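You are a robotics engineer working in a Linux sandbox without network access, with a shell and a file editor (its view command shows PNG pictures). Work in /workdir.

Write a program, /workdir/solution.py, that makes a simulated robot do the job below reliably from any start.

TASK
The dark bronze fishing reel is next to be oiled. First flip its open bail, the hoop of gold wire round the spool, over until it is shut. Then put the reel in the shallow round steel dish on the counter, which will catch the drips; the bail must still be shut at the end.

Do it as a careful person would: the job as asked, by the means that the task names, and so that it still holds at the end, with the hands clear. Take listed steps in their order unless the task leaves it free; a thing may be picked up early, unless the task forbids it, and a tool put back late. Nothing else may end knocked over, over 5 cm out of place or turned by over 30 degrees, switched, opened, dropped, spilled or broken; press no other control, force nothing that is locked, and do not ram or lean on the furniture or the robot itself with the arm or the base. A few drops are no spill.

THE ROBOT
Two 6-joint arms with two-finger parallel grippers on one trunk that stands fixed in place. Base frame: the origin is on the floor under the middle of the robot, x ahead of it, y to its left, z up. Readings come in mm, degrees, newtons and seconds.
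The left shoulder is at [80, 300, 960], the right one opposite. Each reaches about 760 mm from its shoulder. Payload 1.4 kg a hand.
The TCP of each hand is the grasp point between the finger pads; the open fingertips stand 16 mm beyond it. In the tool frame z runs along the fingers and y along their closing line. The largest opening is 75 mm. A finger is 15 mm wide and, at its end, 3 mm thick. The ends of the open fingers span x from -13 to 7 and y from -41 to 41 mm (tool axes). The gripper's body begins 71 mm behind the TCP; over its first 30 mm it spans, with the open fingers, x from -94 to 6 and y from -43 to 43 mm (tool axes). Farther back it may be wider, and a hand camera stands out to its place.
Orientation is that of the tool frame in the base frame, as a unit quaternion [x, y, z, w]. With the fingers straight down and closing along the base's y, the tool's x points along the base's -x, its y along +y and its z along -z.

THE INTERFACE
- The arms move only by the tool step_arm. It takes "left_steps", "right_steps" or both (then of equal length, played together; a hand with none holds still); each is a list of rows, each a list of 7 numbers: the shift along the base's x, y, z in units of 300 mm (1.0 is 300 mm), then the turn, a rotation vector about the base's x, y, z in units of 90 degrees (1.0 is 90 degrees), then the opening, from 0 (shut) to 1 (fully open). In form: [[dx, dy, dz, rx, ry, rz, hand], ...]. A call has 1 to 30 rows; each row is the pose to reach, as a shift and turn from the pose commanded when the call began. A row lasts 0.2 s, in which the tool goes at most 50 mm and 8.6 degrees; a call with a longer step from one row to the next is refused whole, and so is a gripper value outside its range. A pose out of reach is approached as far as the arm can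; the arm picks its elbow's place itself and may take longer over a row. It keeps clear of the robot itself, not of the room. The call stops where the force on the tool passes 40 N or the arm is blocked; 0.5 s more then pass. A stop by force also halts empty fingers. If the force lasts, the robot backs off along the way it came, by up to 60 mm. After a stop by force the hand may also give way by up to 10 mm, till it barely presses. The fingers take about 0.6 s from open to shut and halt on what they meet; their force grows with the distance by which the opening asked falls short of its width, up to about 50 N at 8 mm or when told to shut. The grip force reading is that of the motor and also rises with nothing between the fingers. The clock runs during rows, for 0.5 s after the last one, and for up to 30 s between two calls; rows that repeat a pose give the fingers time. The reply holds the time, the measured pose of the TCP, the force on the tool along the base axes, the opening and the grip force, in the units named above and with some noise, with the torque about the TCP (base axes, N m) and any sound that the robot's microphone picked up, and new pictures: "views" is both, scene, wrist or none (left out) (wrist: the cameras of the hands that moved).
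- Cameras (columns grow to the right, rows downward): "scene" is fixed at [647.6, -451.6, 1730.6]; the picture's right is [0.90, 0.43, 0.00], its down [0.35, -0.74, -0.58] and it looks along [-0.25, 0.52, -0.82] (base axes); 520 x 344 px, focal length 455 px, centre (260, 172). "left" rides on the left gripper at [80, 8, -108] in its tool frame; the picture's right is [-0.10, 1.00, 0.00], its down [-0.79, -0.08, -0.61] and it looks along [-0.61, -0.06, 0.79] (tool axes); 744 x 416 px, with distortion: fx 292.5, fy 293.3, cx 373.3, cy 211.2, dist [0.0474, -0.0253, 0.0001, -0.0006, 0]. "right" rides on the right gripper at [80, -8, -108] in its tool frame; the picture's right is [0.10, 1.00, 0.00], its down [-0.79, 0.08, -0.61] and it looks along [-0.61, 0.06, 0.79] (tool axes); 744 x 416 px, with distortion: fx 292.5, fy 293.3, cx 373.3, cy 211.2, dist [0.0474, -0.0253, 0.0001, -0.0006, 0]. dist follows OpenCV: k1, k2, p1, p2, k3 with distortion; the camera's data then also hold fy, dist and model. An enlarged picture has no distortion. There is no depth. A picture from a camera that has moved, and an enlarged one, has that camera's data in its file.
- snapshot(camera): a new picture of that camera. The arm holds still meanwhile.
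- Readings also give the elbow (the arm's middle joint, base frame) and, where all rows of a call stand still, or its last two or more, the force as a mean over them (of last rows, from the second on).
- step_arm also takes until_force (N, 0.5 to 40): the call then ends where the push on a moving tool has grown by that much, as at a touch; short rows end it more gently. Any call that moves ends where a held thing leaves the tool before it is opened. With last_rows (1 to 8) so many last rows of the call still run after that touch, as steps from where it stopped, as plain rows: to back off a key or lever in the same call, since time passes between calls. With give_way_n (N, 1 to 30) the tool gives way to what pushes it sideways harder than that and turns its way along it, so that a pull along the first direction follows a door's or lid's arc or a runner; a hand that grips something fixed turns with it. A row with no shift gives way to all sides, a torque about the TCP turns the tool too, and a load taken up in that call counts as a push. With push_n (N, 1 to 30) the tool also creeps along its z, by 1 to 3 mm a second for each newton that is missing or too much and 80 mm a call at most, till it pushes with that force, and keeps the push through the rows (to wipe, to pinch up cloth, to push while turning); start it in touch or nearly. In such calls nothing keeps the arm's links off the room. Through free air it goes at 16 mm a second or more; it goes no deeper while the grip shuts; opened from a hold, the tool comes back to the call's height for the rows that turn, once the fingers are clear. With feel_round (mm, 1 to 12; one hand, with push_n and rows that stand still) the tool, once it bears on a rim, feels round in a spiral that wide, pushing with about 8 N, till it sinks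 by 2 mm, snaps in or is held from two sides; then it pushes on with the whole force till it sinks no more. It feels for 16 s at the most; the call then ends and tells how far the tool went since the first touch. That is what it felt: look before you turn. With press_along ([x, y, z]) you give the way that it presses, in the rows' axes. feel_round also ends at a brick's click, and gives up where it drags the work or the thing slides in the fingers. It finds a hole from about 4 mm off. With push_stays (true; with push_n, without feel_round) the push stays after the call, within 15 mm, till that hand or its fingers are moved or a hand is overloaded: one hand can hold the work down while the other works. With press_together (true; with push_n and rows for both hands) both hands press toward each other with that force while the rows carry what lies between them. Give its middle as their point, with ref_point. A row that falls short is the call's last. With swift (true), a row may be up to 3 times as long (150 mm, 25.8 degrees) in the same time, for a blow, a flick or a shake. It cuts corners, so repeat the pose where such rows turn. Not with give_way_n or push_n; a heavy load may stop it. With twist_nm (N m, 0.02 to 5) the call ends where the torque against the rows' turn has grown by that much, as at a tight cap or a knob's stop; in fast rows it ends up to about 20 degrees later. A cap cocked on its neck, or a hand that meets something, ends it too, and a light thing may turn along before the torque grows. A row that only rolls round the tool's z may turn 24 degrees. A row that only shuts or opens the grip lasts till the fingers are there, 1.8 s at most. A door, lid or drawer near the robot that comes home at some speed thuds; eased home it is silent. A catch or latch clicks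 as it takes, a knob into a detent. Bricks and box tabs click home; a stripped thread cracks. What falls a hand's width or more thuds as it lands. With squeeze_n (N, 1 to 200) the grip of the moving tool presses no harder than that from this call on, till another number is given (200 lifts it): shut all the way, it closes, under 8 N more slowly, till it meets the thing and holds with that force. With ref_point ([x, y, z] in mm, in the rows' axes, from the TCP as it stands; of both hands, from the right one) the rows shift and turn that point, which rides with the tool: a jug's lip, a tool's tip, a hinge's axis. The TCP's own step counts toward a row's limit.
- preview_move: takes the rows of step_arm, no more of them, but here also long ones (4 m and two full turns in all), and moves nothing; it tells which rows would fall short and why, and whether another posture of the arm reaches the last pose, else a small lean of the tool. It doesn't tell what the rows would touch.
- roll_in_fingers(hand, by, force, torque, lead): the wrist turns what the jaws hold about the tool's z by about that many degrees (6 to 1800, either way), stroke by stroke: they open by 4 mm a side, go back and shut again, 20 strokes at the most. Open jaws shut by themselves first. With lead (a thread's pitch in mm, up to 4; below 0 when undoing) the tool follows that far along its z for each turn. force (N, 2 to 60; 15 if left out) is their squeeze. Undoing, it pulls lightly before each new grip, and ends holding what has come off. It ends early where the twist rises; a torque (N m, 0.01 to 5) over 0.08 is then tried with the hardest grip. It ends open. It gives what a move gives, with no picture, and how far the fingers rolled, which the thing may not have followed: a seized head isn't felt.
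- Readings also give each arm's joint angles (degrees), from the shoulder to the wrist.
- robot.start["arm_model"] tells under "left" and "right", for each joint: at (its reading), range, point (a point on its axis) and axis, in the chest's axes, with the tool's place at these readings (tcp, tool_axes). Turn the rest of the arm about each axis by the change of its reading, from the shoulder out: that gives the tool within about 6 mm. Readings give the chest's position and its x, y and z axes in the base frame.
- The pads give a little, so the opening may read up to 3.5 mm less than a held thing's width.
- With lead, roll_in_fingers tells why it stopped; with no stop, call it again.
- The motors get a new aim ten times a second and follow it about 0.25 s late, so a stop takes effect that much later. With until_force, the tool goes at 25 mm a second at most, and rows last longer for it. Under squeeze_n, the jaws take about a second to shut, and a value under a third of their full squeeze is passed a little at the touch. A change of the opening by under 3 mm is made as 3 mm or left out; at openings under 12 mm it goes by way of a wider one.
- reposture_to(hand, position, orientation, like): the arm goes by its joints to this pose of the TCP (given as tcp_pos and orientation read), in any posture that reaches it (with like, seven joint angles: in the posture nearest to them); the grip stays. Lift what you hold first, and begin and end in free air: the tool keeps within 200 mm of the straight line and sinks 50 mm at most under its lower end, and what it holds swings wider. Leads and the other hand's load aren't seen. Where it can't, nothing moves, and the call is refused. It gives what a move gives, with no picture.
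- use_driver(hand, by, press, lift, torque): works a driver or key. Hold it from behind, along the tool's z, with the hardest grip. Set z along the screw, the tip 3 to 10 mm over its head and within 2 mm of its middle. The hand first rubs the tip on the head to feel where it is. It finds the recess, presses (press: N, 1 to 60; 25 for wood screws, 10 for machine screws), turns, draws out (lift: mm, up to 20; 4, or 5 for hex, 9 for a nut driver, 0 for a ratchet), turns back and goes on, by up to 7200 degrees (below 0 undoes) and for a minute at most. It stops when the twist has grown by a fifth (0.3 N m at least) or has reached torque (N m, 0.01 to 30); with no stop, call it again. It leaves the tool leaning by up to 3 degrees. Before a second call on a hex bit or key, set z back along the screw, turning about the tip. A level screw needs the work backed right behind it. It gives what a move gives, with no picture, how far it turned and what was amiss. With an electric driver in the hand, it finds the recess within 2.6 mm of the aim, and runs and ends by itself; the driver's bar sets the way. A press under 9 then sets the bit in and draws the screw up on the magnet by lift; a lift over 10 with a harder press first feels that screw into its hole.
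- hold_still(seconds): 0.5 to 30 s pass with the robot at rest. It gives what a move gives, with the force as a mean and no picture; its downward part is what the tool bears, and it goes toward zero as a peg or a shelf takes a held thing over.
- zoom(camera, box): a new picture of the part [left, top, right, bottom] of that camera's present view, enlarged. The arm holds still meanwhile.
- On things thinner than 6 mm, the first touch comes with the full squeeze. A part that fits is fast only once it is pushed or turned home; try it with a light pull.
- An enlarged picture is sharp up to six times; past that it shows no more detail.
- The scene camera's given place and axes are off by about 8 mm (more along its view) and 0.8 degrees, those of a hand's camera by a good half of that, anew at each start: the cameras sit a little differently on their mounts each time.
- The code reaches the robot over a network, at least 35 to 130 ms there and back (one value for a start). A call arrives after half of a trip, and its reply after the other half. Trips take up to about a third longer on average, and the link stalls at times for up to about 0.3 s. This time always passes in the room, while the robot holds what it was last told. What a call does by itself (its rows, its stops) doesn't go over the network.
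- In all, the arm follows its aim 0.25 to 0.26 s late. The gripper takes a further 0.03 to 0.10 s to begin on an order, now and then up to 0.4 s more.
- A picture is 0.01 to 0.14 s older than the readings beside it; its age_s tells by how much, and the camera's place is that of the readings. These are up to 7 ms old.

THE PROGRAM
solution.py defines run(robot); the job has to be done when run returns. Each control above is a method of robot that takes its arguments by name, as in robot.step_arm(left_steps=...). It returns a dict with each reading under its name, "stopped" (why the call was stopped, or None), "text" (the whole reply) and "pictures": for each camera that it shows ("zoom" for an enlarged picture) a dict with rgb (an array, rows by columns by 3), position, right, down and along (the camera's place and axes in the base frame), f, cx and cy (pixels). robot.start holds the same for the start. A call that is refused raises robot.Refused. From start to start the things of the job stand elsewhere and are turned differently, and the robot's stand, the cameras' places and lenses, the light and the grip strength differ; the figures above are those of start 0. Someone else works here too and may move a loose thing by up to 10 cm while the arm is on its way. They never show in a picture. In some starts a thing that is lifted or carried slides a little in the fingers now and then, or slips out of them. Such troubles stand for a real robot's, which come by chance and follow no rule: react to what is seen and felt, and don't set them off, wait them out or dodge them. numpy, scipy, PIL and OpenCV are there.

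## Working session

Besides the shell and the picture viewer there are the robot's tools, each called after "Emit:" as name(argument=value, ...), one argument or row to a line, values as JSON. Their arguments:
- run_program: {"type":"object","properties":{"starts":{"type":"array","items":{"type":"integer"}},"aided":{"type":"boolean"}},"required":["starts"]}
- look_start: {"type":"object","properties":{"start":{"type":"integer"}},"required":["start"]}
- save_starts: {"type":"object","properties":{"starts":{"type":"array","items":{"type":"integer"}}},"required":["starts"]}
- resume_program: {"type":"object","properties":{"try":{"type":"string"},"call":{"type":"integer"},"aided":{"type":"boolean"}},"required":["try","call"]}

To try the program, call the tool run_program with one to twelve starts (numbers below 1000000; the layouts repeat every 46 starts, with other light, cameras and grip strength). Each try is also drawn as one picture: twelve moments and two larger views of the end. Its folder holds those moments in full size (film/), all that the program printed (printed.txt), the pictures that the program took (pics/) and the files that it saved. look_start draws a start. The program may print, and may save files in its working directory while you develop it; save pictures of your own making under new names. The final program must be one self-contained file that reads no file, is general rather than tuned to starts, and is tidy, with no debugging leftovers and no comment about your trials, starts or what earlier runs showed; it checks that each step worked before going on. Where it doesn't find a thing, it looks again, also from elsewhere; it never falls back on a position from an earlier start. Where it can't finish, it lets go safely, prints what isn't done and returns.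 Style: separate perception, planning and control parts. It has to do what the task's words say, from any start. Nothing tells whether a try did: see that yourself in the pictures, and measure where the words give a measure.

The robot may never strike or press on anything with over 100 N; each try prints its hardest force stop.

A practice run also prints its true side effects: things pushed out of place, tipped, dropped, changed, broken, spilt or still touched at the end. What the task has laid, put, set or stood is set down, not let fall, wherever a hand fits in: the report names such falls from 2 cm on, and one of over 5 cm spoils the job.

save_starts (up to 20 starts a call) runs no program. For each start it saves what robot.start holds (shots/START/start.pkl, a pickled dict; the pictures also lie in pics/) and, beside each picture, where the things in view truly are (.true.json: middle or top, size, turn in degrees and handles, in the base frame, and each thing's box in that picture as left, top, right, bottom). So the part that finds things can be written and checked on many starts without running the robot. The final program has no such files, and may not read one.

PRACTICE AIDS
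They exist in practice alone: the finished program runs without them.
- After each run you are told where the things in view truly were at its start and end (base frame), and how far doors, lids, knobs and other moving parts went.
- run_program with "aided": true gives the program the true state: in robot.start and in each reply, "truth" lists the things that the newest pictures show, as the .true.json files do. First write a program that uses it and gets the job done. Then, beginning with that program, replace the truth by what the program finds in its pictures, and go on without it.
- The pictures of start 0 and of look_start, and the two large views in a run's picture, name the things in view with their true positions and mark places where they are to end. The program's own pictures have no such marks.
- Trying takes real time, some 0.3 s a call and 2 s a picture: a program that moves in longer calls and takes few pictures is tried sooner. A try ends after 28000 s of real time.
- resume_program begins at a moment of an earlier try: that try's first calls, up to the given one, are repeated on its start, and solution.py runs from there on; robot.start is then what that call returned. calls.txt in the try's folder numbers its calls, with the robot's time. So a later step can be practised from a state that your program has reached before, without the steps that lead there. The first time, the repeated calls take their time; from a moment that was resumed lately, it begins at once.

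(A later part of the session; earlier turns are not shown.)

```bash
cd /workdir; cat src/s3_vision.py src/s4_belief.py src/s5_eyes.py
```

```text
# ======================================================================================
# Perception: fitting shapes to pictures
# ======================================================================================

Fit = namedtuple('Fit', 'pose information quality seen')


class Picture:
    """A picture with its camera's data and the camera's pose as the robot reports it."""

    def __init__(self, camera, data):
        self.camera, self.data, self.rgb = camera, data, data['rgb'].astype(np.float32)
        self.reported = shift(data['position']) @ aim(data['along'], data['right'])
        if camera in HANDS:
            self.joints = joint_angles(camera, self.reported @ inverse(CAMERA_MOUNT[camera]))

    def project(self, points):
        """Pixels of points in the camera's frame, and which of them fall in the picture."""
        data, depth = self.data, np.maximum(points[..., 2], 1e-3)
        x, y = np.clip(points[..., 0] / depth, -1.6, 1.6), np.clip(points[..., 1] / depth, -1.6, 1.6)
        if 'dist' in data:
            k1, k2, p1, p2, k3 = data['dist']
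            r = x * x + y * y
            x, y = (x * k + 2 * p1 * x * y + p2 * (r + 2 * x * x),
                    y * k + p1 * (r + 2 * y * y) + 2 * p2 * x * y)
        u, v = x * data['f'] + data['cx'] - .5, y * data.get('fy', data['f']) + data['cy'] - .5
        height, width = self.rgb.shape[:2]
        inside = (u >= 1) & (v >= 1) & (u <= width - 2) & (v <= height - 2) & (points[..., 2] > 0)
        return np.stack([u, v], -1).astype(np.float32), inside

    def sample(self, points, blur=0.):
        """The colours at a grid of points in the camera's frame, and which of them are seen."""
        pixels, inside = self.project(points)
        rgb = cv2.GaussianBlur(self.rgb, (0, 0), blur) if blur > .5 else self.rgb
        return cv2.remap(rgb, pixels, None, cv2.INTER_LINEAR, borderMode=cv2.BORDER_REPLICATE), inside


def tones_of(rgb, valid):
    """Brightness and colour measured against the picture's pale background, as in TONES."""
    brightness = rgb.mean(2)
    level = np.percentile(brightness[valid], 70) + 1e-3
    pale = valid & (brightness >= .8 * level - 1e-3) & (brightness < max(250, level + 1))
    white = np.median(rgb[pale], 0) + 1e-3
    rgb = rgb / (white / white.mean() * level)
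    colour = np.log(rgb + .2)
    return np.dstack([np.log(rgb + .12).mean(2) - .11, -2.5 * np.diff(colour)]).astype(np.float32)


def gradients(image, blur):
    image = cv2.GaussianBlur(image, (0, 0), blur)
    return cv2.Sobel(image, -1, 1, 0, scale=1 / 8), cv2.Sobel(image, -1, 0, 1, scale=1 / 8)


def edge_channels(tones, faint):
    """Edges by direction, with and without their sign; those below `faint` count less."""
    gx, gy = gradients(tones, .8)
    gain = 1 / np.sqrt((gx * gx + gy * gy).sum(2, keepdims=True) + faint ** 2)
    gx, gy = gx * gain, gy * gain
    return np.dstack([gx, gy, .7 * (gx * gx - gy * gy).sum(2), 1.4 * (gx * gy).sum(2)])


class View:
    """Part of a picture, redrawn as from an ideal camera that looks straight at it.

    Poses go in and out in the frame of the real camera. `hidden` lists clouds of points
    in that frame whose convex hulls cover what is looked for.
    """

    def __init__(self, picture, centre, radius, mm_per_pixel, hidden=()):
        self.frame, self.scale = aim(centre), mm_per_pixel
        self.size = 2 * round(radius / mm_per_pixel)
        self.focal, self.middle = norm(centre) / mm_per_pixel, (self.size - 1) / 2
        grid = (np.arange(self.size) - self.middle) / self.focal
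        rays = np.stack([*np.meshgrid(grid, grid), np.ones((self.size, self.size))], -1)
        self.rgb, valid = picture.sample(apply(self.frame, rays), .4 * picture.data['f'] / self.focal)
        mask = valid.astype(np.uint8)
        for cloud in hidden:
            cloud = apply(inverse(self.frame), cloud)
            cloud = cloud[cloud[:, 2] > 8]
            if len(cloud) > 2:
                cv2.fillConvexPoly(mask, cv2.convexHull(np.round(self.pixels(cloud)).astype(np.int32)), 0)
        self.valid = mask > 0
        self.tones = tones_of(self.rgb, self.valid) if self.valid.any() else self.rgb * 0

    def pixels(self, points):
        return points[..., :2] / np.maximum(points[..., 2:], 5) * self.focal + self.middle

    def edges(self):
        gx, gy = gradients(self.tones, 1.)
        gain = ndimage.binary_erosion(self.valid, iterations=2) / np.sqrt((gx * gx + gy * gy).sum(2) + .07 ** 2)
        return gx, gy, gain.astype(np.float32)

    def render(self, mesh, X, zoom):
        """The face seen at each pixel (-1 for none) with the mesh at X in this view's own frame."""
        middles = apply(X, mesh.middles)
        facing = ((mesh.normals @ X[:3, :3].T) * middles).sum(1) < 0
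        order = np.flatnonzero(facing)
        order = order[np.argsort(-middles[order, 2])]
        corners = (self.pixels(apply(X, mesh.corners)) + .5) * zoom - .5
        quads = np.round(corners * 16).astype(np.int32)[mesh.faces]
        image = np.full((self.size * zoom,) * 2, -1, np.int32)
        for face in order.tolist():
            cv2.fillConvexPoly(image, quads[face], face, 8, 4)
        return image, facing

    def outline(self, mesh, X):
        """The visible edge points: their indices, normals, lengths and the tone step across them."""
        zoom = max(1, round(self.scale / .5))
        image, facing = self.render(mesh, X, zoom)
        first, second = facing[mesh.flanks].T
        index = np.flatnonzero((first != second) | (first & mesh.seams))
        points = apply(X, mesh.points[index])
        pixels = self.pixels(points)
        along = self.pixels(points + mesh.pieces[index] @ X[:3, :3].T) - pixels
        normals, lengths = unit(np.c_[along[:, 1], -along[:, 0]]), norm(along) * self.scale
        keep = (pixels > 3).all(1) & (pixels < self.size - 4).all(1) & (lengths > .3) & (points[:, 2] > 20)
        depths = apply(X, mesh.corners)[:, 2][mesh.faces]
        planes = mesh.normals @ X[:3, :3].T
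        levels = (planes * apply(X, mesh.middles)).sum(1)
        tones = []
        for side in (1.4, -1.4):
            at = np.clip(np.round((pixels + .5) * zoom - .5 + side * normals), 0, len(image) - 1).astype(int)
            face = image[at[:, 1], at[:, 0]]
            depth = levels[face] / np.minimum((planes[face] * points).sum(1), -1e-6) * points[:, 2]
            depth = np.clip(depth, depths.min(1)[face], depths.max(1)[face])
            keep &= (face < 0) | (depth > points[:, 2] - 2.5) | (face[:, None] == mesh.flanks[index]).any(1)
            tones.append(TONES[np.where(face < 0, BACKGROUND, mesh.materials[face])])
        return index[keep], normals[keep], lengths[keep], (tones[0] - tones[1])[keep]

    def matches(self, mesh, X, reach):
        """For each outline point: its weight, and how well edges match at offsets across it."""
        index, normals, lengths, steps = self.outline(mesh, X)
        offsets = np.arange(-reach, reach + .1, .5)
        if not len(index):
            return index, normals, lengths, offsets, np.zeros((0, len(offsets)))
        pixels = self.pixels(apply(X, mesh.points[index]))
        probes = (pixels[:, None] + normals[:, None] * offsets[:, None]).astype(np.float32)
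        gx, gy, gain = (cv2.remap(image, probes, None, cv2.INTER_LINEAR) for image in self.edges)
        across = gx * normals[:, :1, None] + gy * normals[:, 1:, None]
        strength, across = norm(across), across * gain[..., None]
        sure = np.clip(norm(steps) / .8, 0, 1)
        score = (sure[:, None] * (across * unit(steps)[:, None]).sum(2)
                 + (1 - sure[:, None]) * .7 * (across * across).sum(2))
        peak = np.zeros(score.shape, bool)
        peak[:, 1:-1] = (strength[:, 1:-1] >= strength[:, :-2]) & (strength[:, 1:-1] > strength[:, 2:])
        seen = gain[:, len(offsets) // 2] > 0
        return index, normals, lengths * seen * (.4 + .6 * sure), offsets, np.maximum(score, 0) * peak

    def search(self, mesh, guesses):
        """Slide the mesh over the view in each guessed pose; gives (score, pose), best first."""
        channels = edge_channels(self.tones, .06) * ndimage.binary_erosion(self.valid)[..., None]
        spectrum, found = fft.rfft2(channels, axes=(0, 1)), []
        for guess in guesses:
            X = inverse(self.frame) @ guess
            faces, _ = self.render(mesh, X, 2)
            drawn = TONES[np.where(faces < 0, BACKGROUND, mesh.materials[faces])]
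            template = edge_channels(cv2.resize(drawn, self.valid.shape, interpolation=cv2.INTER_AREA), .12)
            product = (spectrum * fft.rfft2(template, axes=(0, 1)).conj()).sum(2)
            scores = fft.fftshift(fft.irfft2(product, s=self.valid.shape)) / (norm(template.ravel()) + 1e-6)
            row, column = np.array(np.unravel_index(scores.argmax(), scores.shape)) - self.size // 2
            found.append((scores.max(), self.frame @ aim([column, row, self.focal]) @ X))
        return sorted(found, key=lambda entry: -entry[0])

    def refine(self, mesh, start, spreads, expected, firmness):
        """Pull the outline onto the edges, weighed against the expected pose.

        `spreads` are the shrinking distances (pixels) within which edges are believed.
        `firmness`, like the result's information, is an inverse covariance in the mesh's frame.
        """
        X, expected = inverse(self.frame) @ start, inverse(self.frame) @ expected
        for spread in spreads:
            index, normals, weights, offsets, scores = self.matches(mesh, X, np.ceil(2.5 * spread) + 1)
            points = apply(X, mesh.points[index])
            pull = np.c_[normals, -(normals * points[:, :2]).sum(1) / points[:, 2]] * self.focal / points[:, 2:]
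            pull = pull @ X[:3, :3]
            jacobian = np.c_[np.radians(np.cross(mesh.points[index], pull)), pull]
            wanted, step = to_step(inverse(X) @ expected), np.zeros(6)
            for _ in range(5):
                misses = offsets - (jacobian @ step)[:, None]
                odds = scores ** 3 * np.exp(-.5 * (misses / spread) ** 2)
                weight = weights * odds.sum(1) / (odds.sum(1) + .08) / spread ** 2 / 20
                miss = (odds * misses).sum(1) / (odds.sum(1) + 1e-9)
                information = jacobian.T @ (jacobian * weight[:, None])
                step += np.linalg.solve(information + firmness,
                                        jacobian.T @ (weight * miss) + firmness @ (wanted - step))
            X = X @ to_pose(step)
        return Fit(self.frame @ X, information, *self.quality(mesh, self.frame @ X))

    def quality(self, mesh, X, names=None, slack=.9):
        """The share of the outline (of the named parts) that lies on edges, and its seen length."""
        reach = np.ceil(1.7 * slack / self.scale) + 1
        index, _, weights, offsets, scores = self.matches(mesh, inverse(self.frame) @ X, reach)
        if names:
            weights = weights * np.isin(mesh.names[index], names)
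        hits = (scores * np.exp(-.5 * (offsets * self.scale / slack) ** 2)).max(1)
        return (hits * weights).sum() / (weights.sum() + 1e-9), weights.sum()

    def read_bail(self, mesh, X, rotor):
        """The angles of bail and rotor that best explain the gold wire, or None if too little shows."""
        gold = cv2.GaussianBlur(self.tones[..., 2] + .5 * self.tones[..., 1], (0, 0), .7 / self.scale)
        gold = cv2.morphologyEx(gold, cv2.MORPH_TOPHAT, np.ones((round(7 / self.scale),) * 2))
        gold = np.minimum(1, 2 * cv2.GaussianBlur(np.minimum(gold, .8), (0, 0), .8 / self.scale))
        X = inverse(self.frame) @ X
        faces, _ = self.render(mesh, X, 1)
        depths = np.where((faces < 0) | (mesh.materials[faces] == GOLD), np.inf, apply(X, mesh.middles)[faces, 2])
        bails, rotors = np.array([BAIL_SHUT, BAIL_OPEN]), np.arange(-180, 180)
        points = apply(X @ turn('z', -rotors) @ bail_frame(bails)[:, None], wire_points())
        pixels = self.pixels(points)
        u, v = np.moveaxis(np.clip(np.round(pixels), 0, self.size - 1).astype(int), -1, 0)
        lengths = (norm(np.gradient(pixels, axis=-2)) * self.scale
                   * (self.valid[v, u] & (points[..., 2] < depths[v, u] + 4)))
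        evidence = ((gold[v, u] - .4) * lengths).sum(-1) - 4 * np.tanh(abs(rotors - rotor) / 15)
        state, angle = np.unravel_index(evidence.argmax(), evidence.shape)
        if evidence[state, angle] < 15 or evidence[1 - state].max() > evidence[state, angle] - 8:
            return None
        return int(bails[state]), int(rotors[angle])


# ======================================================================================
# Perception: what is believed about the robot's errors and the things
# ======================================================================================

# Mean and spread of each error of the readings, before anything has been seen.
ERRORS = {'scene': (np.zeros(6), [.9, .9, .9, 9, 9, 15])}
for _hand in HANDS:
    ERRORS[_hand, 'joints'] = (np.array([0, 1, -1.3, 1.8, 0, 0]), [1, .7, .7, 2, 2, 3])
    ERRORS[_hand, 'root'] = (np.zeros(3), [3, 2, 2])
    ERRORS[_hand, 'mount'] = (np.zeros(6), [.35, .35, .35, 3, 3, 5.5])
PICTURE_NOISE = np.diag(np.square([.25, .25, .25, .5, .5, .5]))


class Belief:
    """A Kalman filter over the errors of joints and cameras and the poses of reel and dish.

    A thing's pose is its anchor displaced by six states. The anchor of a held reel is
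    given in the frame of the tool that holds it.
    """

    def __init__(self):
        blocks = {**ERRORS, 'reel': (np.zeros(6), np.ones(6)), 'dish': (np.zeros(6), np.ones(6))}
        ends = np.cumsum([len(mean) for mean, _ in blocks.values()])
        self.slots = {name: slice(end - len(blocks[name][0]), end) for name, end in zip(blocks, ends)}
        self.state = np.concatenate([mean for mean, _ in blocks.values()])
        self.covariance = np.diag(np.concatenate([spread for _, spread in blocks.values()]) ** 2)
        self.anchors, self.holder, self.bail, self.rotor = {}, None, BAIL_OPEN, 0
        self.joints, self.openings = {}, {}

    def part(self, name, state=None):
        return (self.state if state is None else state)[self.slots[name]]

    def tool(self, hand, joints=None, state=None):
        """Where the tool truly is when the joints read as given (or as they do now)."""
        joints = self.joints[hand] if joints is None else joints
        return (shift(self.part((hand, 'root'), state))
                @ tool_pose(hand, joints + self.part((hand, 'joints'), state)))

    def readings_at(self, hand, T):
        """What the joints read when the tool truly is at T."""
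        return joint_angles(hand, shift(-self.part((hand, 'root'))) @ T) - self.part((hand, 'joints'))

    def camera(self, picture, state=None):
        name = picture.camera
        if name == 'scene':
            return picture.reported @ to_pose(self.part('scene', state))
        return (self.tool(name, picture.joints, state) @ CAMERA_MOUNT[name]
                @ to_pose(self.part((name, 'mount'), state)))

    def place(self, name, state=None):
        placed = displaced(self.anchors[name], self.part(name, state))
        return self.tool(self.holder, None, state) @ placed if name == 'reel' and self.holder else placed

    def mesh(self, name):
        if name == 'reel':
            return reel_mesh(self.bail, self.rotor)
        return dish_mesh() if name == 'dish' else finger_mesh(round(self.openings[name]))

    def assume(self, name, T, spread, holder=None):
        """Start afresh with a thing at T, give or take a turn and a shift along the base's axes."""
        covariance = np.diag(np.square(spread, dtype=float))
        if holder:
            into_tool = inverse(self.tool(holder))
            axes = np.kron(np.eye(2), into_tool[:3, :3])
            T, covariance = into_tool @ T, axes @ covariance @ axes.T
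        if name == 'reel':
            self.holder = holder
        slot = self.slots[name]
        self.anchors[name], self.state[slot] = T, 0
        self.covariance[slot], self.covariance[:, slot] = 0, 0
        self.covariance[slot, slot] = covariance

    def doubt(self, name, spread):
        """Allow for a change of about this size in a block of the state."""
        slot = self.slots[name]
        self.covariance[slot, slot] += np.diag(np.square(spread, dtype=float))

    def in_camera(self, picture, name, state=None):
        """The pose of a thing, or of a hand's fingers, in the frame of a picture's camera."""
        if name in HANDS:
            return inverse(self.camera(picture, state)) @ self.tool(name, picture.joints, state)
        return inverse(self.camera(picture, state)) @ self.place(name, state)

    def linearise(self, picture, name, state):
        X = self.in_camera(picture, name, state)
        columns = [to_step(inverse(X) @ self.in_camera(picture, name, state + nudge)) / .01
                   for nudge in np.eye(len(state)) * .01]
        jacobian = np.transpose(columns)
        return X, jacobian, jacobian @ self.covariance @ jacobian.T + PICTURE_NOISE

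    def expect(self, picture, name):
        """A thing's expected pose in the camera, and the covariance of that in its own frame."""
        X, _, covariance = self.linearise(picture, name, self.state)
        return X, covariance

    def learn(self, picture, name, fit):
        state = self.state
        for _ in range(3):
            X, jacobian, before = self.linearise(picture, name, state)
            gain = self.covariance @ jacobian.T @ np.linalg.inv(before)
            state = self.state + gain @ (to_step(inverse(X) @ fit.pose) + jacobian @ (state - self.state))
        after = np.linalg.inv(np.linalg.inv(before) + fit.information)
        self.state, self.covariance = state, self.covariance - gain @ (before - after) @ gain.T


# ======================================================================================
# Perception: looking
# ======================================================================================

WINDOWS = list(itertools.product(range(380, 860, 150), range(-450, 451, 150)))
ON_COUNTER = {'reel': (1, 1, 12, 25, 25, 1), 'dish': (.3, .3, .1, 25, 25, .7)}
GOOD_FIT = {'reel': .42, 'dish': .25, **dict.fromkeys(HANDS, .7)}
FAINT_DISH = .15
LEAST_OUTLINE = 100.


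def cube(centres, radii):
    corners = np.array(list(itertools.product((-.8, .8), repeat=3)))
    return centres[:, None] + np.reshape(radii, (-1, 1, 1)) * corners


class Eyes:
    """Takes pictures, and turns them into knowledge for the belief."""

    def __init__(self, robot, belief):
        self.robot, self.belief = robot, belief
        self.latest = {'scene': Picture('scene', robot.start['pictures']['scene'])}
        self.calibrated = set()
        self.bail_seen = False

    def snapshot(self, camera):
        self.latest[camera] = Picture(camera, self.robot.snapshot(camera=camera)['pictures'][camera])
        return self.latest[camera]

    def close_up(self, camera, name, margin):
        """A picture of the thing that is as large as the camera can make it, if it is in view."""
        belief = self.belief
        whole = self.latest.get(camera) or self.snapshot(camera)
        if camera in HANDS:
            whole = copy.copy(whole)
            whole.joints = belief.joints[camera]
        cloud = cube(apply(belief.in_camera(whole, name), belief.mesh(name).corners[::7]), margin)
        pixels, inside = whole.project(cloud.reshape(-1, 3))
        if inside.mean() < .2:
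            return None
        limit = np.array(whole.rgb.shape[1::-1])
        low, high = np.maximum(pixels.min(0), 0), np.minimum(pixels.max(0), limit)
        share = max(((high - low) / limit).max(), 1 / 6)
        if share > .8:
            return self.snapshot(camera)
        low = np.clip((low + high - share * limit) / 2, 0, limit * (1 - share))
        reply = self.robot.zoom(camera=camera, box=[int(edge) for edge in (*low, *(low + share * limit))])
        return Picture(camera, reply['pictures']['zoom'])

    def in_the_way(self, picture, name, distance):
        """Clouds of points, in the camera's frame, that may cover a thing that far from it."""
        belief, clouds = self.belief, []
        for hand in HANDS:
            if hand == picture.camera:
                tool = belief.tool(hand, picture.joints)
                clouds.append(apply(tool, list(itertools.product((-96, 10), (-66, 66), (-60, -100)))))
                if name != hand:
                    for _, corners in belief.mesh(hand).tubes:
                        clouds += [apply(tool, cube(piece, 3).reshape(-1, 3)) for piece in (corners[:24], corners[20:])]
            elif picture.camera == 'scene':
                joints = belief.joints[hand] + belief.part((hand, 'joints'))
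                centres, radii = arm_balls(hand, joints, round(belief.openings[hand]))
                clouds += list(cube(centres, radii + 3))
        if name == 'dish' and 'reel' in belief.anchors:
            clouds += [apply(belief.place('reel'), cube(corners, 3).reshape(-1, 3))
                       for part, corners in belief.mesh('reel').tubes if part != 'wire']
        camera = inverse(belief.camera(picture))
        return [cloud for cloud in (apply(camera, cloud) for cloud in clouds) if norm(cloud).min() < distance + 60]

    def fit(self, picture, name):
        """Fit the thing to the picture, near where it is expected."""
        expected, covariance = self.belief.expect(picture, name)
        mesh, hidden = self.belief.mesh(name), self.in_the_way(picture, name, norm(expected[:3, 3]))
        sight = aim(apply(expected, mesh.centre))[:3, :3]
        into_sight = sight.T @ expected[:3, :3]
        *across, depth = np.sqrt(np.diag(into_sight @ covariance[3:, 3:] @ into_sight.T))
        start = expected
        if max(across) > 2.5:
            variances, axes = np.linalg.eigh(covariance[:3, :3])
            steps = min(int(np.sqrt(variances[-1]) / 4), 18) if name == 'reel' else 0
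            guesses = [shift(sight[:, 2] * away) @ expected @ to_pose(np.r_[axes[:, -1] * 10 * step, 0, 0, 0])
                       for step in range(-steps, steps + 1)
                       for away in ((0, -1.2 * depth, 1.2 * depth) if depth > 5 else (0,))]
            view = View(picture, apply(expected, mesh.centre), mesh.radius + min(3 * max(across), 130), 2., hidden)
            start = view.search(mesh, guesses)[0][1]
        for scale, spreads in ((1., (3, 3, 2, 2, 1.5, 1.5)), (.5, (2.5, 2, 1.5, 1.2))):
            view = View(picture, apply(start, mesh.centre), mesh.radius, scale, hidden)
            fit = view.refine(mesh, start, spreads, expected, np.linalg.inv(covariance))
            start = fit.pose
        return fit, view

    def study(self, picture, name, least=None):
        """Learn from the picture if it shows the thing well; tells whether it did."""
        belief = self.belief
        fit, view = self.fit(picture, name)
        before = belief.bail, belief.rotor
        if name == 'reel':
            angles = view.read_bail(belief.mesh(name), fit.pose, belief.rotor)
            if angles and (angles[0] != belief.bail or abs(angles[1] - belief.rotor) > 2):
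                belief.bail, belief.rotor = angles
                fit, view = self.fit(picture, name)
        if fit.quality < (least or GOOD_FIT[name]) or fit.seen < LEAST_OUTLINE:
            belief.bail, belief.rotor = before
            return False
        if name == 'reel' and angles:
            self.bail_seen = True
        belief.learn(picture, name, fit)
        return True

    def look(self, camera, name, margin=15, least=None):
        """Look for the thing where it is believed to be; tells whether it is there."""
        if camera in HANDS and camera not in self.calibrated and self.belief.openings[camera] > 65:
            if self.study(self.snapshot(camera), camera):
                self.calibrated.add(camera)
        picture = self.close_up(camera, name, margin)
        return picture is not None and self.study(picture, name, least)

    def sightings(self, picture, name, attitude):
        """The likeliest places on the counter for the thing in this attitude, all over the picture."""
        mesh, camera = self.belief.mesh(name), self.belief.camera(picture)
        poses = turn('z', np.arange(0, 360, 15 if name == 'reel' else 360)) @ attitude
        height, found = attitude[2, 3], []
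        for x, y in WINDOWS:
            near = apply(inverse(camera), cube(np.array([[x, y, height]]), 70)[0])
            if picture.project(near)[1].any():
                middle = near.mean(0)
                view = View(picture, middle, mesh.radius + 82, 2.4, self.in_the_way(picture, name, norm(middle)))
                score, X = view.search(mesh, inverse(camera) @ shift([x, y, 0]) @ poses)[0]
                ray, place = (camera @ X)[:3, 3] - camera[:3, 3], camera @ X
                spot = camera[:3, 3] + ray * (height - camera[2, 3]) / ray[2]
                turned = poses[np.argmax((poses[:, :3, :3] * place[:3, :3]).sum((1, 2)))]
                found.append((score, pose(turned[:3, :3], spot)))
        places = []
        for score, place in sorted(found, key=lambda entry: -entry[0]):
            if score > 9 and all(norm(place[:3, 3] - other[:3, 3]) > 40 for other in places):
                places.append(place)
        return places[:2]

    def find(self, camera, name, toppled=False):
        """Search all that the camera sees of the counter; tells whether the thing was found."""
        belief, picture = self.belief, self.snapshot(camera)
        attitudes = lying_poses(belief.mesh(name)) if name == 'reel' else [shift([0, 0, COUNTER])]
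        known = copy.deepcopy(vars(belief))
        for attitude in attitudes[1:] if toppled else attitudes[:1]:
            for place in self.sightings(picture, name, attitude):
                belief.assume(name, place, np.add(ON_COUNTER[name], (6, 6, 0, 0, 0, 3)) if toppled else ON_COUNTER[name])
                if self.look(camera, name, margin=35):
                    return True
        vars(belief).update(known)
        return False

    def plain_strip(self):
        """From where to where (along x) the counter round the dish is plain."""
        picture, middle = self.snapshot('scene'), self.belief.place('dish')[0, 3]
        xs, ys = middle + np.arange(-280, 281, 4.), np.arange(-450, 451, 6.)
        grid = np.stack(np.broadcast_arrays(xs[:, None], ys, COUNTER), -1)
        rgb, seen = picture.sample(apply(inverse(self.belief.camera(picture)), grid), .8)
        tones = np.ma.masked_invalid(np.where(seen[..., None], np.log(rgb + 10), np.nan))
        steps = tones[4:] - tones[:-4]
        edges = xs[2:-2][(abs(np.ma.median(steps, 1).filled(1)).max(1) > .03) | (steps.count(1)[:, 0] < 12)]
        return (min(edges[edges < middle].max(initial=middle - 230), middle - 35),
                max(edges[edges > middle].min(initial=middle + 230), middle + 25))
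```

```bash
cd /workdir; cat src/s6_plan.py src/s7_control.py
```

```text
# ======================================================================================
# Planning: free space
# ======================================================================================

# What the planner knows: the poses of reel and dish, the angles of bail and rotor, the
# front and back of the counter's plain strip, and the errors of each arm's joint readings.
World = namedtuple('World', 'reel bail rotor dish strip offsets')

PLAN_MIN = np.array([-100., -70, 28, -82, -82, -112])
PLAN_MAX = np.array([100., 100, 160, 82, 82, 112])
PARKED = {hand: np.array([25. * side, -25, 80, 70, 0, 0]) for hand, side in SIDE.items()}
CLUTTER = ((70, 30), (125, 120))  # how far behind the strip other things may lie, and how high
FAR = 60.


def strain(world, hand, joints):
    """Grows as the joints near their limits, and is infinite beyond them."""
    read = joints - world.offsets[hand]
    room = np.minimum(read - PLAN_MIN, PLAN_MAX - read)
    return np.where(room.min(-1) < 0, np.inf, (np.maximum(0, 1 - room / 20) ** 2).sum(-1))


def thinned(points, spacing):
    return points[np.unique(np.round(points / spacing), axis=0, return_index=True)[1]]


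@functools.lru_cache(64)
def reel_tree(bail, rotor):
    return cKDTree(thinned(reel_mesh(bail, rotor).points, 2.5))


def gap_to(tree, centres, radii, enough=FAR):
    distances = tree.query(centres, distance_upper_bound=enough + np.max(radii))[0]
    return np.minimum((distances - radii).min(-1), enough)


def gap_to_counter(centres, radii):
    return (centres[..., 2] - radii).min(-1) - COUNTER


def gap_to_dish(world, centres, radii):
    local = centres - world.dish[:3, 3]
    outside = np.maximum(0, [norm(local[..., :2]) - DISH_RADIUS, local[..., 2] - DISH_HEIGHT])
    return (np.hypot(*outside) - radii).min(-1)


def gap_to_clutter(world, centres, radii):
    gaps = [np.maximum(world.strip[1] + behind - centres[..., 0], centres[..., 2] - COUNTER - height)
            for behind, height in CLUTTER]
    return (np.min(gaps, 0) - radii).min(-1)


def arm_gap(world, hand, joints, opening=FULL_OPENING):
    """How far the arm in these postures stays from the counter and all that lies on it."""
    centres, radii = arm_balls(hand, joints, opening)
    gaps = [gap_to_counter(centres, radii), gap_to_dish(world, centres, radii), gap_to_clutter(world, centres, radii)]
    if world.reel is not None:
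        gaps.append(gap_to(reel_tree(world.bail, world.rotor), apply(inverse(world.reel), centres), radii))
    return np.min(gaps, 0)


def can_pass(world, hand, tools, opening, gap):
    """Whether the arm reaches all these poses and keeps that far from everything but the reel."""
    joints = joint_angles(hand, np.asarray(tools))
    return (np.isfinite(strain(world, hand, joints)).all()
            and arm_gap(world._replace(reel=None), hand, joints, opening).min() > gap)


def joint_line(start, end):
    return np.linspace(start, end, int(abs(end - start).max() / 2.5) + 2)


def route(world, hand, start, end):
    """Postures along a free way between two postures, or None."""
    def is_free(first, last):
        way = joint_line(first, last)
        gaps = arm_gap(world, hand, way)
        travelled = np.r_[0, np.cumsum(norm(np.diff(tool_pose(hand, way)[:, :3, 3], axis=0)))]
        wanted = np.minimum(gaps[0] - 2 + travelled / 5, gaps[-1] - 2 + (travelled[-1] - travelled) / 5)
        return (gaps >= np.minimum(wanted, 30)).all()

    def exits(first, last):
        random = np.random.default_rng(0)
        stops = (first + (last - first) * random.uniform(0, .5, (300, 1)) + [0, -12, 0, 0, 0, 0]
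                 + random.normal(0, 1, (300, 6)) * [6, 12, 18, 18, 12, 5])
        stops = stops[np.isfinite(strain(world, hand, stops))]
        stops = stops[arm_gap(world, hand, stops) > 45]
        stops = stops[np.argsort(norm(stops - first) + norm(stops - last))]
        return [first, *itertools.islice((stop for stop in stops if is_free(first, stop)), 12)]

    if is_free(start, end):
        return joint_line(start, end)
    pairs = itertools.product(exits(start, end), exits(end, start))
    for first, last in sorted(pairs, key=lambda pair: norm(np.diff([start, *pair, end], axis=0)).sum()):
        if is_free(first, last):
            return np.concatenate([joint_line(start, first), joint_line(first, last), joint_line(last, end)])
    return None


def share_in_view(hand, tools, points):
    """The share of the points that the hand's camera sees past its own open fingers."""
    local = apply(inverse(tools @ CAMERA_MOUNT[hand]), points)
    x, y = np.moveaxis(local[..., :2] / np.maximum(local[..., 2:], 1e-3), -1, 0)
    behind_fingers = (y > 0) & (abs(abs(x) - .28 - .3 * y) < .05 + .35 * y)
    return ((abs(x) < 1.1) & (y > -.62) & (y < .4) & ~behind_fingers).mean(-1)


def viewpoints(world, hand, points, near, distance=220., gap=45.):
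    """Postures near the given one, best first, from which the hand's camera sees the points."""
    random = np.random.default_rng(0)
    joints = near + random.normal(0, 1, (6000, 6)) * random.uniform(.3, 2, (6000, 1)) * [10, 15, 25, 20, 20, 20]
    joints = joints[np.isfinite(strain(world, hand, joints))]
    tools = tool_pose(hand, joints)
    sight = apply(tools, CAMERA_MOUNT[hand][:3, 3]) - points.mean(0)
    cost = (6 * (1 - share_in_view(hand, tools, points)) + abs(norm(sight) - distance) / 60
            + 4 * np.maximum(0, .5 - unit(sight)[:, 2]) + norm(joints - near) / 60 + strain(world, hand, joints))
    joints = joints[np.argsort(cost)[:400]]
    return joints[arm_gap(world, hand, joints) > gap]


# ======================================================================================
# Planning: flips, grasps and carries
# ======================================================================================

Flip = namedtuple('Flip', 'hand stroke')  # tool poses in the reel's frame
Move = namedtuple('Move', 'hand grasp carry')  # the grasp is the tool's pose in the reel's frame
Carry = namedtuple('Carry', 'way target into_dish')  # poses of the reel

STAND_OFF = 55.  # from how far back the fingers go straight in
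CARRY_HEIGHT = 36.  # of the reel's lowest point
MOVE_COST = 5.


def in_cone(random, count, half_angle):
    """Random turns whose z axes lie within a cone round z."""
    tilt = np.degrees(np.arccos(random.uniform(np.cos(np.radians(half_angle)), 1, count)))
    return turn('z', random.uniform(0, 360, count)) @ turn('y', tilt) @ turn('z', random.uniform(0, 360, count))


def room_for_hand(bail, rotor, tools, opening):
    """How far (up to 10 mm) a hand with these poses in the reel's frame stays from the reel."""
    balls = hand_balls(opening)
    return gap_to(reel_tree(bail, rotor), apply(tools, balls[:, :3]), balls[:, 3], 10)


def room_over_counter(tools, opening):
    balls = hand_balls(opening)
    return gap_to_counter(apply(tools, balls[:, :3]), balls[:, 3])


@functools.lru_cache(None)
def all_strokes(rotor):
    """Ways for the shut fingertips to push the wire past its dead point, and a cost for each.

    A way is five tool poses in the reel's frame, from behind the open wire to the stroke's end.
    """
    count, random = 5000, np.random.default_rng(0)
    touch = random.choice(wire_points()[abs(wire_points()[:, 0]) < 35], count)
    inward = -unit(touch * [1.3, 0, 1])
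    angles = np.linspace(BAIL_OPEN + np.degrees(17 / touch[:, 2]), 52, 5).T
    rolled = 90 + random.uniform(0, 1, (count, 1)) * (angles - 90)
    tools = bail_frame(rolled) @ (aim(inward) @ in_cone(random, count, 55))[:, None]
    tools[..., :3, 3] = (bail_frame(angles) @ shift(touch)[:, None])[..., :3, 3]
    slant = angle_between(tools[..., :3, 2], (bail_frame(angles)[..., :3, :3] @ inward[:, None, :, None])[..., 0])
    tools, slant = turn('z', -rotor) @ tools @ shift([2, 0, -8]), slant[:, 1:].max(1)
    gaps, keep = np.full(count, 10.), np.flatnonzero(slant < 55)
    for bail, stage, back in [(BAIL_OPEN, 0, 0), (BAIL_SHUT, 4, 0), (25, 4, 0), (30, 3, 0), (50, 2, 0), (60, 1, 0),
                              (BAIL_OPEN, 0, 20), (BAIL_SHUT, 4, 20), (BAIL_OPEN, 0, STAND_OFF),
                              (BAIL_SHUT, 4, STAND_OFF)]:
        opening = FULL_OPENING if back == STAND_OFF else 0
        gaps[keep] = np.minimum(gaps[keep], room_for_hand(bail, rotor, backed(tools[keep, stage], back), opening))
        keep = keep[gaps[keep] > 4]
    cost = (slant / 45) ** 2 + (touch[:, 0] / 35) ** 2 + (10 - gaps) / 4
    return tools[keep], cost[keep]


def with_stand_offs(strokes):
    return np.concatenate([backed(strokes[..., :1, :, :], STAND_OFF), strokes,
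                           backed(strokes[..., -1:, :, :], STAND_OFF)], -3)


def strokes_for(rotor, place):
    """The strokes, with their costs, that keep clear of the counter when the reel lies like this."""
    strokes, costs = all_strokes(4 * round(rotor / 4))
    ends = place @ with_stand_offs(strokes)[:, [0, 1, -2]]
    keep = (room_over_counter(ends, 0).min(1) > 10) & (room_over_counter(ends[:, 0], FULL_OPENING) > 12)
    return strokes[keep], costs[keep]


@functools.lru_cache(None)
def all_grasps(bail, rotor):
    """Tool poses in the reel's frame that hold the spool by its skirt or its lip, and their costs."""
    along, around, lean, roll = (grid.ravel() for grid in np.meshgrid(
        (14, 48), np.arange(0, 360, 10), (-90, -75, -60, -45, -30, -15, 0, 15), (0, 180)))
    tools = (shift(np.outer(along, [0, 0, 1])) @ turn('y', -90) @ turn('x', around) @ turn('y', lean)
             @ turn('z', roll) @ shift([7, 0, -2]))
    gaps = np.min([room_for_hand(bail, rotor, backed(tools, back), FULL_OPENING)
                   for back in (0, 10, 20, 35, STAND_OFF)], 0)
    keep = (gaps > 3) & ((lean > -90) | (roll == 0))
    return tools[keep], (np.maximum(0, 8 - gaps[keep]) / 3) ** 2


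def holding_cost(grasps, place):
    """Grows where the reel's weight would pivot it between the pads, or the hand nears the counter."""
    tools = place @ grasps
    lever = np.cross(apply(place, REEL_MASS_CENTRE) - tools[:, :3, 3], [0, 0, -1])
    lever = abs((lever * tools[:, :3, 1]).sum(1))
    room = room_over_counter(tools, FULL_OPENING)
    return np.where((lever < 12) & (room > 7), (lever / 9) ** 2 + np.maximum(0, 16 - room) / 8, np.inf)


def free_spots(world):
    """Poses in which the reel can be left on the plain strip, clear of the dish."""
    front, back = world.strip
    spots = shift([(x, y, 0) for x in np.arange(front + 45, back, 25) for y in range(-350, 351, 50)])
    spots = (spots[:, None] @ turn('z', range(0, 360, 15)) @ RESTING).reshape(-1, 4, 4)
    points = thinned(reel_mesh(world.bail, world.rotor).points, 14)
    supports = apply(spots, points[apply(RESTING, points)[:, 2] < COUNTER + 14])[..., 0]
    from_dish = norm(apply(spots, points)[..., :2] - world.dish[:2, 3]).min(1)
    return spots[(supports.min(1) > front + 15) & (supports.max(1) < back + 25) & (from_dish > DISH_RADIUS + 30)]


def seats(world):
    return shift([*world.dish[:2, 3], COUNTER]) @ turn('z', range(0, 360, 10)) @ SEATED


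def carry_ways(world, target):
    """The reel's poses from over where it is to over the target: turning the short way, then the long."""
    points = thinned(reel_mesh(world.bail, world.rotor).points, 5)
    step = difference(world.reel, target)
    for spin in (step[:3], step[:3] - 360 * unit(step[:3])):
        count = int(max(norm(step[3:]) / 20, norm(spin) / 6)) + 2
        way = np.array([displaced(world.reel, np.r_[spin, step[3:]] * share) for share in np.linspace(0, 1, count)])
        way[:, 2, 3] += CARRY_HEIGHT - gap_to_counter(apply(way, points), 0)
        if gap_to_clutter(world, apply(way, points), 0).min() > -15:
            yield way


class Planner:
    """Picks the next step: a flip, or a move into the dish or to a spot that brings it nearer.

    Each place that the reel could be put has a value: the cost of finishing the job from there.
    `whim` adds that much chance to the costs, so that what went wrong is not just repeated.
    """

    def __init__(self, world, whim):
        self.world, self.whim, self.random = world, whim, np.random.default_rng(round(100 * whim))
        spots = free_spots(world)
        self.places = np.concatenate([spots, seats(world)])
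        self.in_dish = np.arange(len(self.places)) >= len(spots)
        self.values = np.where(self.in_dish, 0, np.inf)
        self.allow_moves(BAIL_SHUT, 2)
        self.once_shut = (self.grasp_costs(BAIL_SHUT, world.reel[None], world.reel)[:, 0] + MOVE_COST
                          + (self.table + self.values).min(1)).min(initial=np.inf)
        if world.bail != BAIL_SHUT:
            self.values = np.where(self.in_dish, np.inf, self.values + self.flip_costs())
            self.allow_moves(BAIL_OPEN, 1)

    def grasp_costs(self, bail, places, attitude):
        """A row for each hand and grasp, a column for each place: the cost of holding the reel there."""
        grasps, costs = all_grasps(bail, self.world.rotor)
        costs = costs + holding_cost(grasps, RESTING)
        grasps, costs = grasps[np.isfinite(costs)], costs[np.isfinite(costs)]
        costs = (costs + np.maximum(0, holding_cost(grasps, attitude) - holding_cost(grasps, RESTING))) / 2
        self.options = list(itertools.product(HANDS, grasps))
        tools = places @ grasps[:, None]
        return np.concatenate([costs[:, None] + self.handling_cost(hand, tools) for hand in HANDS])

    def handling_cost(self, hand, tools):
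        cost = strain(self.world, hand, joint_angles(hand, tools))
        near = np.isfinite(cost)
        for other in (backed(tools[near], STAND_OFF), raised(tools[near], CARRY_HEIGHT)):
            cost[near] = np.maximum(cost[near], strain(self.world, hand, joint_angles(hand, other)))
        return 2 * cost

    def allow_moves(self, bail, count):
        """Lower the places' values by what this many more moves make possible."""
        self.table = self.grasp_costs(bail, self.places, RESTING)
        for _ in range(count):
            onward = (self.table + self.values).min(1, keepdims=True)
            self.values = np.minimum(self.values, (MOVE_COST + self.table + onward).min(0, initial=np.inf))

    def flip_costs(self):
        strokes, costs = strokes_for(self.world.rotor, RESTING)
        some = np.argsort(costs)[:len(costs) // 2:max(1, len(costs) // 80)]
        tools = self.places[:, None, None] @ with_stand_offs(strokes[some])[:, [0, 1, -2]]
        return np.min([costs[some] + 2 * strain(self.world, hand, joint_angles(hand, tools)).max(2)
                       for hand in HANDS], 0).min(1, initial=np.inf)

    def ranked(self, costs, most):
        """The indices of the lowest finite costs."""
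        order = np.argsort(costs + self.random.uniform(0, self.whim, len(costs)))[:most]
        return order[np.isfinite(costs[order])]

    def best_flip(self):
        world = self.world
        strokes, costs = strokes_for(world.rotor, world.reel)
        tools = world.reel @ with_stand_offs(strokes)
        costs = np.concatenate([costs + 2 * strain(world, hand, joint_angles(hand, tools)).max(1) for hand in HANDS])
        for index in self.ranked(costs, 200):
            hand, which = HANDS[index // len(strokes)], index % len(strokes)
            if can_pass(world, hand, tools[which], 0, 8) and can_pass(world, hand, tools[which, :1], FULL_OPENING, 10):
                return costs[index] + self.once_shut, Flip(hand, strokes[which])
        return np.inf, None

    def onward_costs(self, handling):
        """The cost of carrying the reel to each place, and of going on from there."""
        reel = self.world.reel
        turning = angle_between(self.places[:, :3, 2] * [1, 1, 0], reel[:3, 2] * [1, 1, 0])
        return handling + self.values + norm(self.places[:, :3, 3] - reel[:3, 3]) / 400 + turning / 150

    def best_carry(self, hand, grasp, most=60):
        """Where to take the reel when it is held like this, and along which way."""
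        world = self.world
        costs = self.onward_costs(self.handling_cost(hand, self.places @ grasp))
        for index in self.ranked(costs, most):
            target = self.places[index]
            if can_pass(world, hand, [target @ grasp, backed(target @ grasp, STAND_OFF)], FULL_OPENING, 3):
                for way in carry_ways(world, target):
                    if can_pass(world, hand, way @ grasp, FULL_OPENING, 8):
                        return costs[index], Carry(way, target, self.in_dish[index])
        return np.inf, None

    def best_move(self):
        world, best = self.world, (np.inf, None)
        picking = self.grasp_costs(world.bail, world.reel[None], world.reel)[:, 0] + MOVE_COST
        hopes = picking + self.onward_costs(self.table).min(1)
        for index in self.ranked(hopes, 40):
            hand, grasp = self.options[index]
            if hopes[index] >= best[0]:
                break
            if can_pass(world, hand, [backed(world.reel @ grasp, back) for back in (0, 25, STAND_OFF)], FULL_OPENING, 4):
                cost, carry = self.best_carry(hand, grasp, 15)
                cost = max(cost + picking[index], hopes[index])
                if cost < best[0]:
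                    best = cost, Move(hand, grasp, carry)
        return best

    def next_step(self):
        steps = [self.best_move()] if self.world.bail == BAIL_SHUT else [self.best_flip(), self.best_move()]
        return min(steps, key=lambda entry: entry[0])


# ======================================================================================
# Control
# ======================================================================================

FAST, CARRYING, SLOW = (32, 6), (16, 4), (7, 3)  # mm and degrees a row
LONGEST_ROW, MOST_ROWS = (48, 8.3), 30
FRICTION_LAG = np.array([.25, .55, .55, .45, .3, .35])  # degrees that a moving joint trails by
DROOP = np.array([2.9, 2.9, 2.9, 22.5, 22.5, 22.5]) / 1000  # degrees for each mm of the reel's lever


class Arms:
    """Moves the tools to true poses, allowing for joint errors, friction and the reel's weight."""

    def __init__(self, robot, belief):
        self.robot, self.belief = robot, belief
        self.note(robot.start)
        self.grips = {hand: belief.openings[hand] for hand in HANDS}
        self.commands = {hand: tool_pose(hand, belief.joints[hand]) for hand in HANDS}
        self.bearing = dict.fromkeys(HANDS, 0.)

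    def note(self, reply):
        for hand in HANDS:
            rotation = Rotation.from_quat(reply[hand + '_orientation']).as_matrix()
            self.belief.joints[hand] = joint_angles(hand, pose(rotation, reply[hand + '_tcp_pos']))
            self.belief.openings[hand] = reply[hand + '_opening']

    def posture(self, hand):
        return joint_angles(hand, self.belief.tool(hand))

    def droop(self, hand, joints):
        """How far each joint gives under the whole weight of the reel in this hand."""
        if self.belief.holder != hand:
            return np.zeros_like(joints)
        point = apply(inverse(self.belief.tool(hand)) @ self.belief.place('reel'), REEL_MASS_CENTRE)
        heights = apply(tool_pose(hand, joints[..., None, :] + np.eye(7, 6, -1) * .1), point)[..., 2]
        return DROOP * (heights[..., 1:] - heights[..., :1]) / np.radians(.1)

    def command(self, hand, aims, **options):
        """Send the motors through these poses; tells whether the arm got through."""
        rows = [self.commands[hand]]
        for target in aims:
            rows += list(between(rows[-1], target, *LONGEST_ROW))
        grip = float(np.clip(self.grips[hand] / FULL_OPENING, 0, 1))
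        for first in range(1, len(rows), MOST_ROWS):
            batch = rows[first:first + MOST_ROWS]
            steps = [difference(self.commands[hand], row) for row in batch]
            steps = [[*map(float, step[3:] / 300), *map(float, step[:3] / 90), grip] for step in steps]
            reply = self.robot.step_arm(**{hand + '_steps': steps}, **options)
            self.note(reply)
            if reply['stopped'] or 'out of reach' in reply['text']:
                joints = self.belief.joints[hand]
                self.commands[hand] = tool_pose(hand, joints + self.bearing[hand] * self.droop(hand, joints))
                return False
            self.commands[hand] = batch[-1]
        return True

    def follow(self, hand, way, pace, bearing=None):
        """Move the tool through true poses, ending with this share of the reel's weight borne."""
        joints = self.belief.joints[hand]
        rows = [tool_pose(hand, joints)]
        targets = tool_pose(hand, self.belief.readings_at(hand, np.asarray(way)))
        for target, following in zip(targets, [*targets[1:], None]):
            if following is None or len(between(rows[-1], following, *pace)) > 1:
                rows += list(between(rows[-1], target, *pace))
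        rows = joint_angles(hand, np.array(rows))
        bearing = self.bearing[hand] if bearing is None else bearing
        droops = np.linspace(self.bearing[hand], bearing, len(rows))[:, None] * self.droop(hand, rows)
        lags = [joint_angles(hand, self.commands[hand]) - joints - droops[0]]
        for step in np.diff(rows, axis=0):
            lags.append(lags[-1] + (FRICTION_LAG * np.sign(step) - lags[-1]) * np.minimum(1, abs(step) / 2))
        self.bearing[hand] = bearing
        return self.command(hand, tool_pose(hand, rows + droops + lags)[1:])

    def settle(self, hand, target, tolerance=1.3):
        """Make up for what the tool still lags until it stands at the target."""
        for _ in range(3):
            miss = difference(self.belief.tool(hand), target)
            if max(norm(miss[3:]), norm(miss[:3])) < tolerance:
                break
            if not self.follow(hand, [target], SLOW):
                return False
        return True

    def go_limp(self, hand, pressing=0.):
        """Aim the motors at where the tool is (or that much lower), so that it carries nothing."""
        self.bearing[hand] = 0.
        target = raised(tool_pose(hand, self.belief.joints[hand]), -pressing)
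        return self.command(hand, between(self.commands[hand], target, *SLOW))

    def set_grip(self, hand, opening, **options):
        self.grips[hand] = opening
        self.command(hand, [self.commands[hand]] * 2, **options)

    def rest(self, seconds=.5):
        self.note(self.robot.hold_still(seconds=seconds))
```

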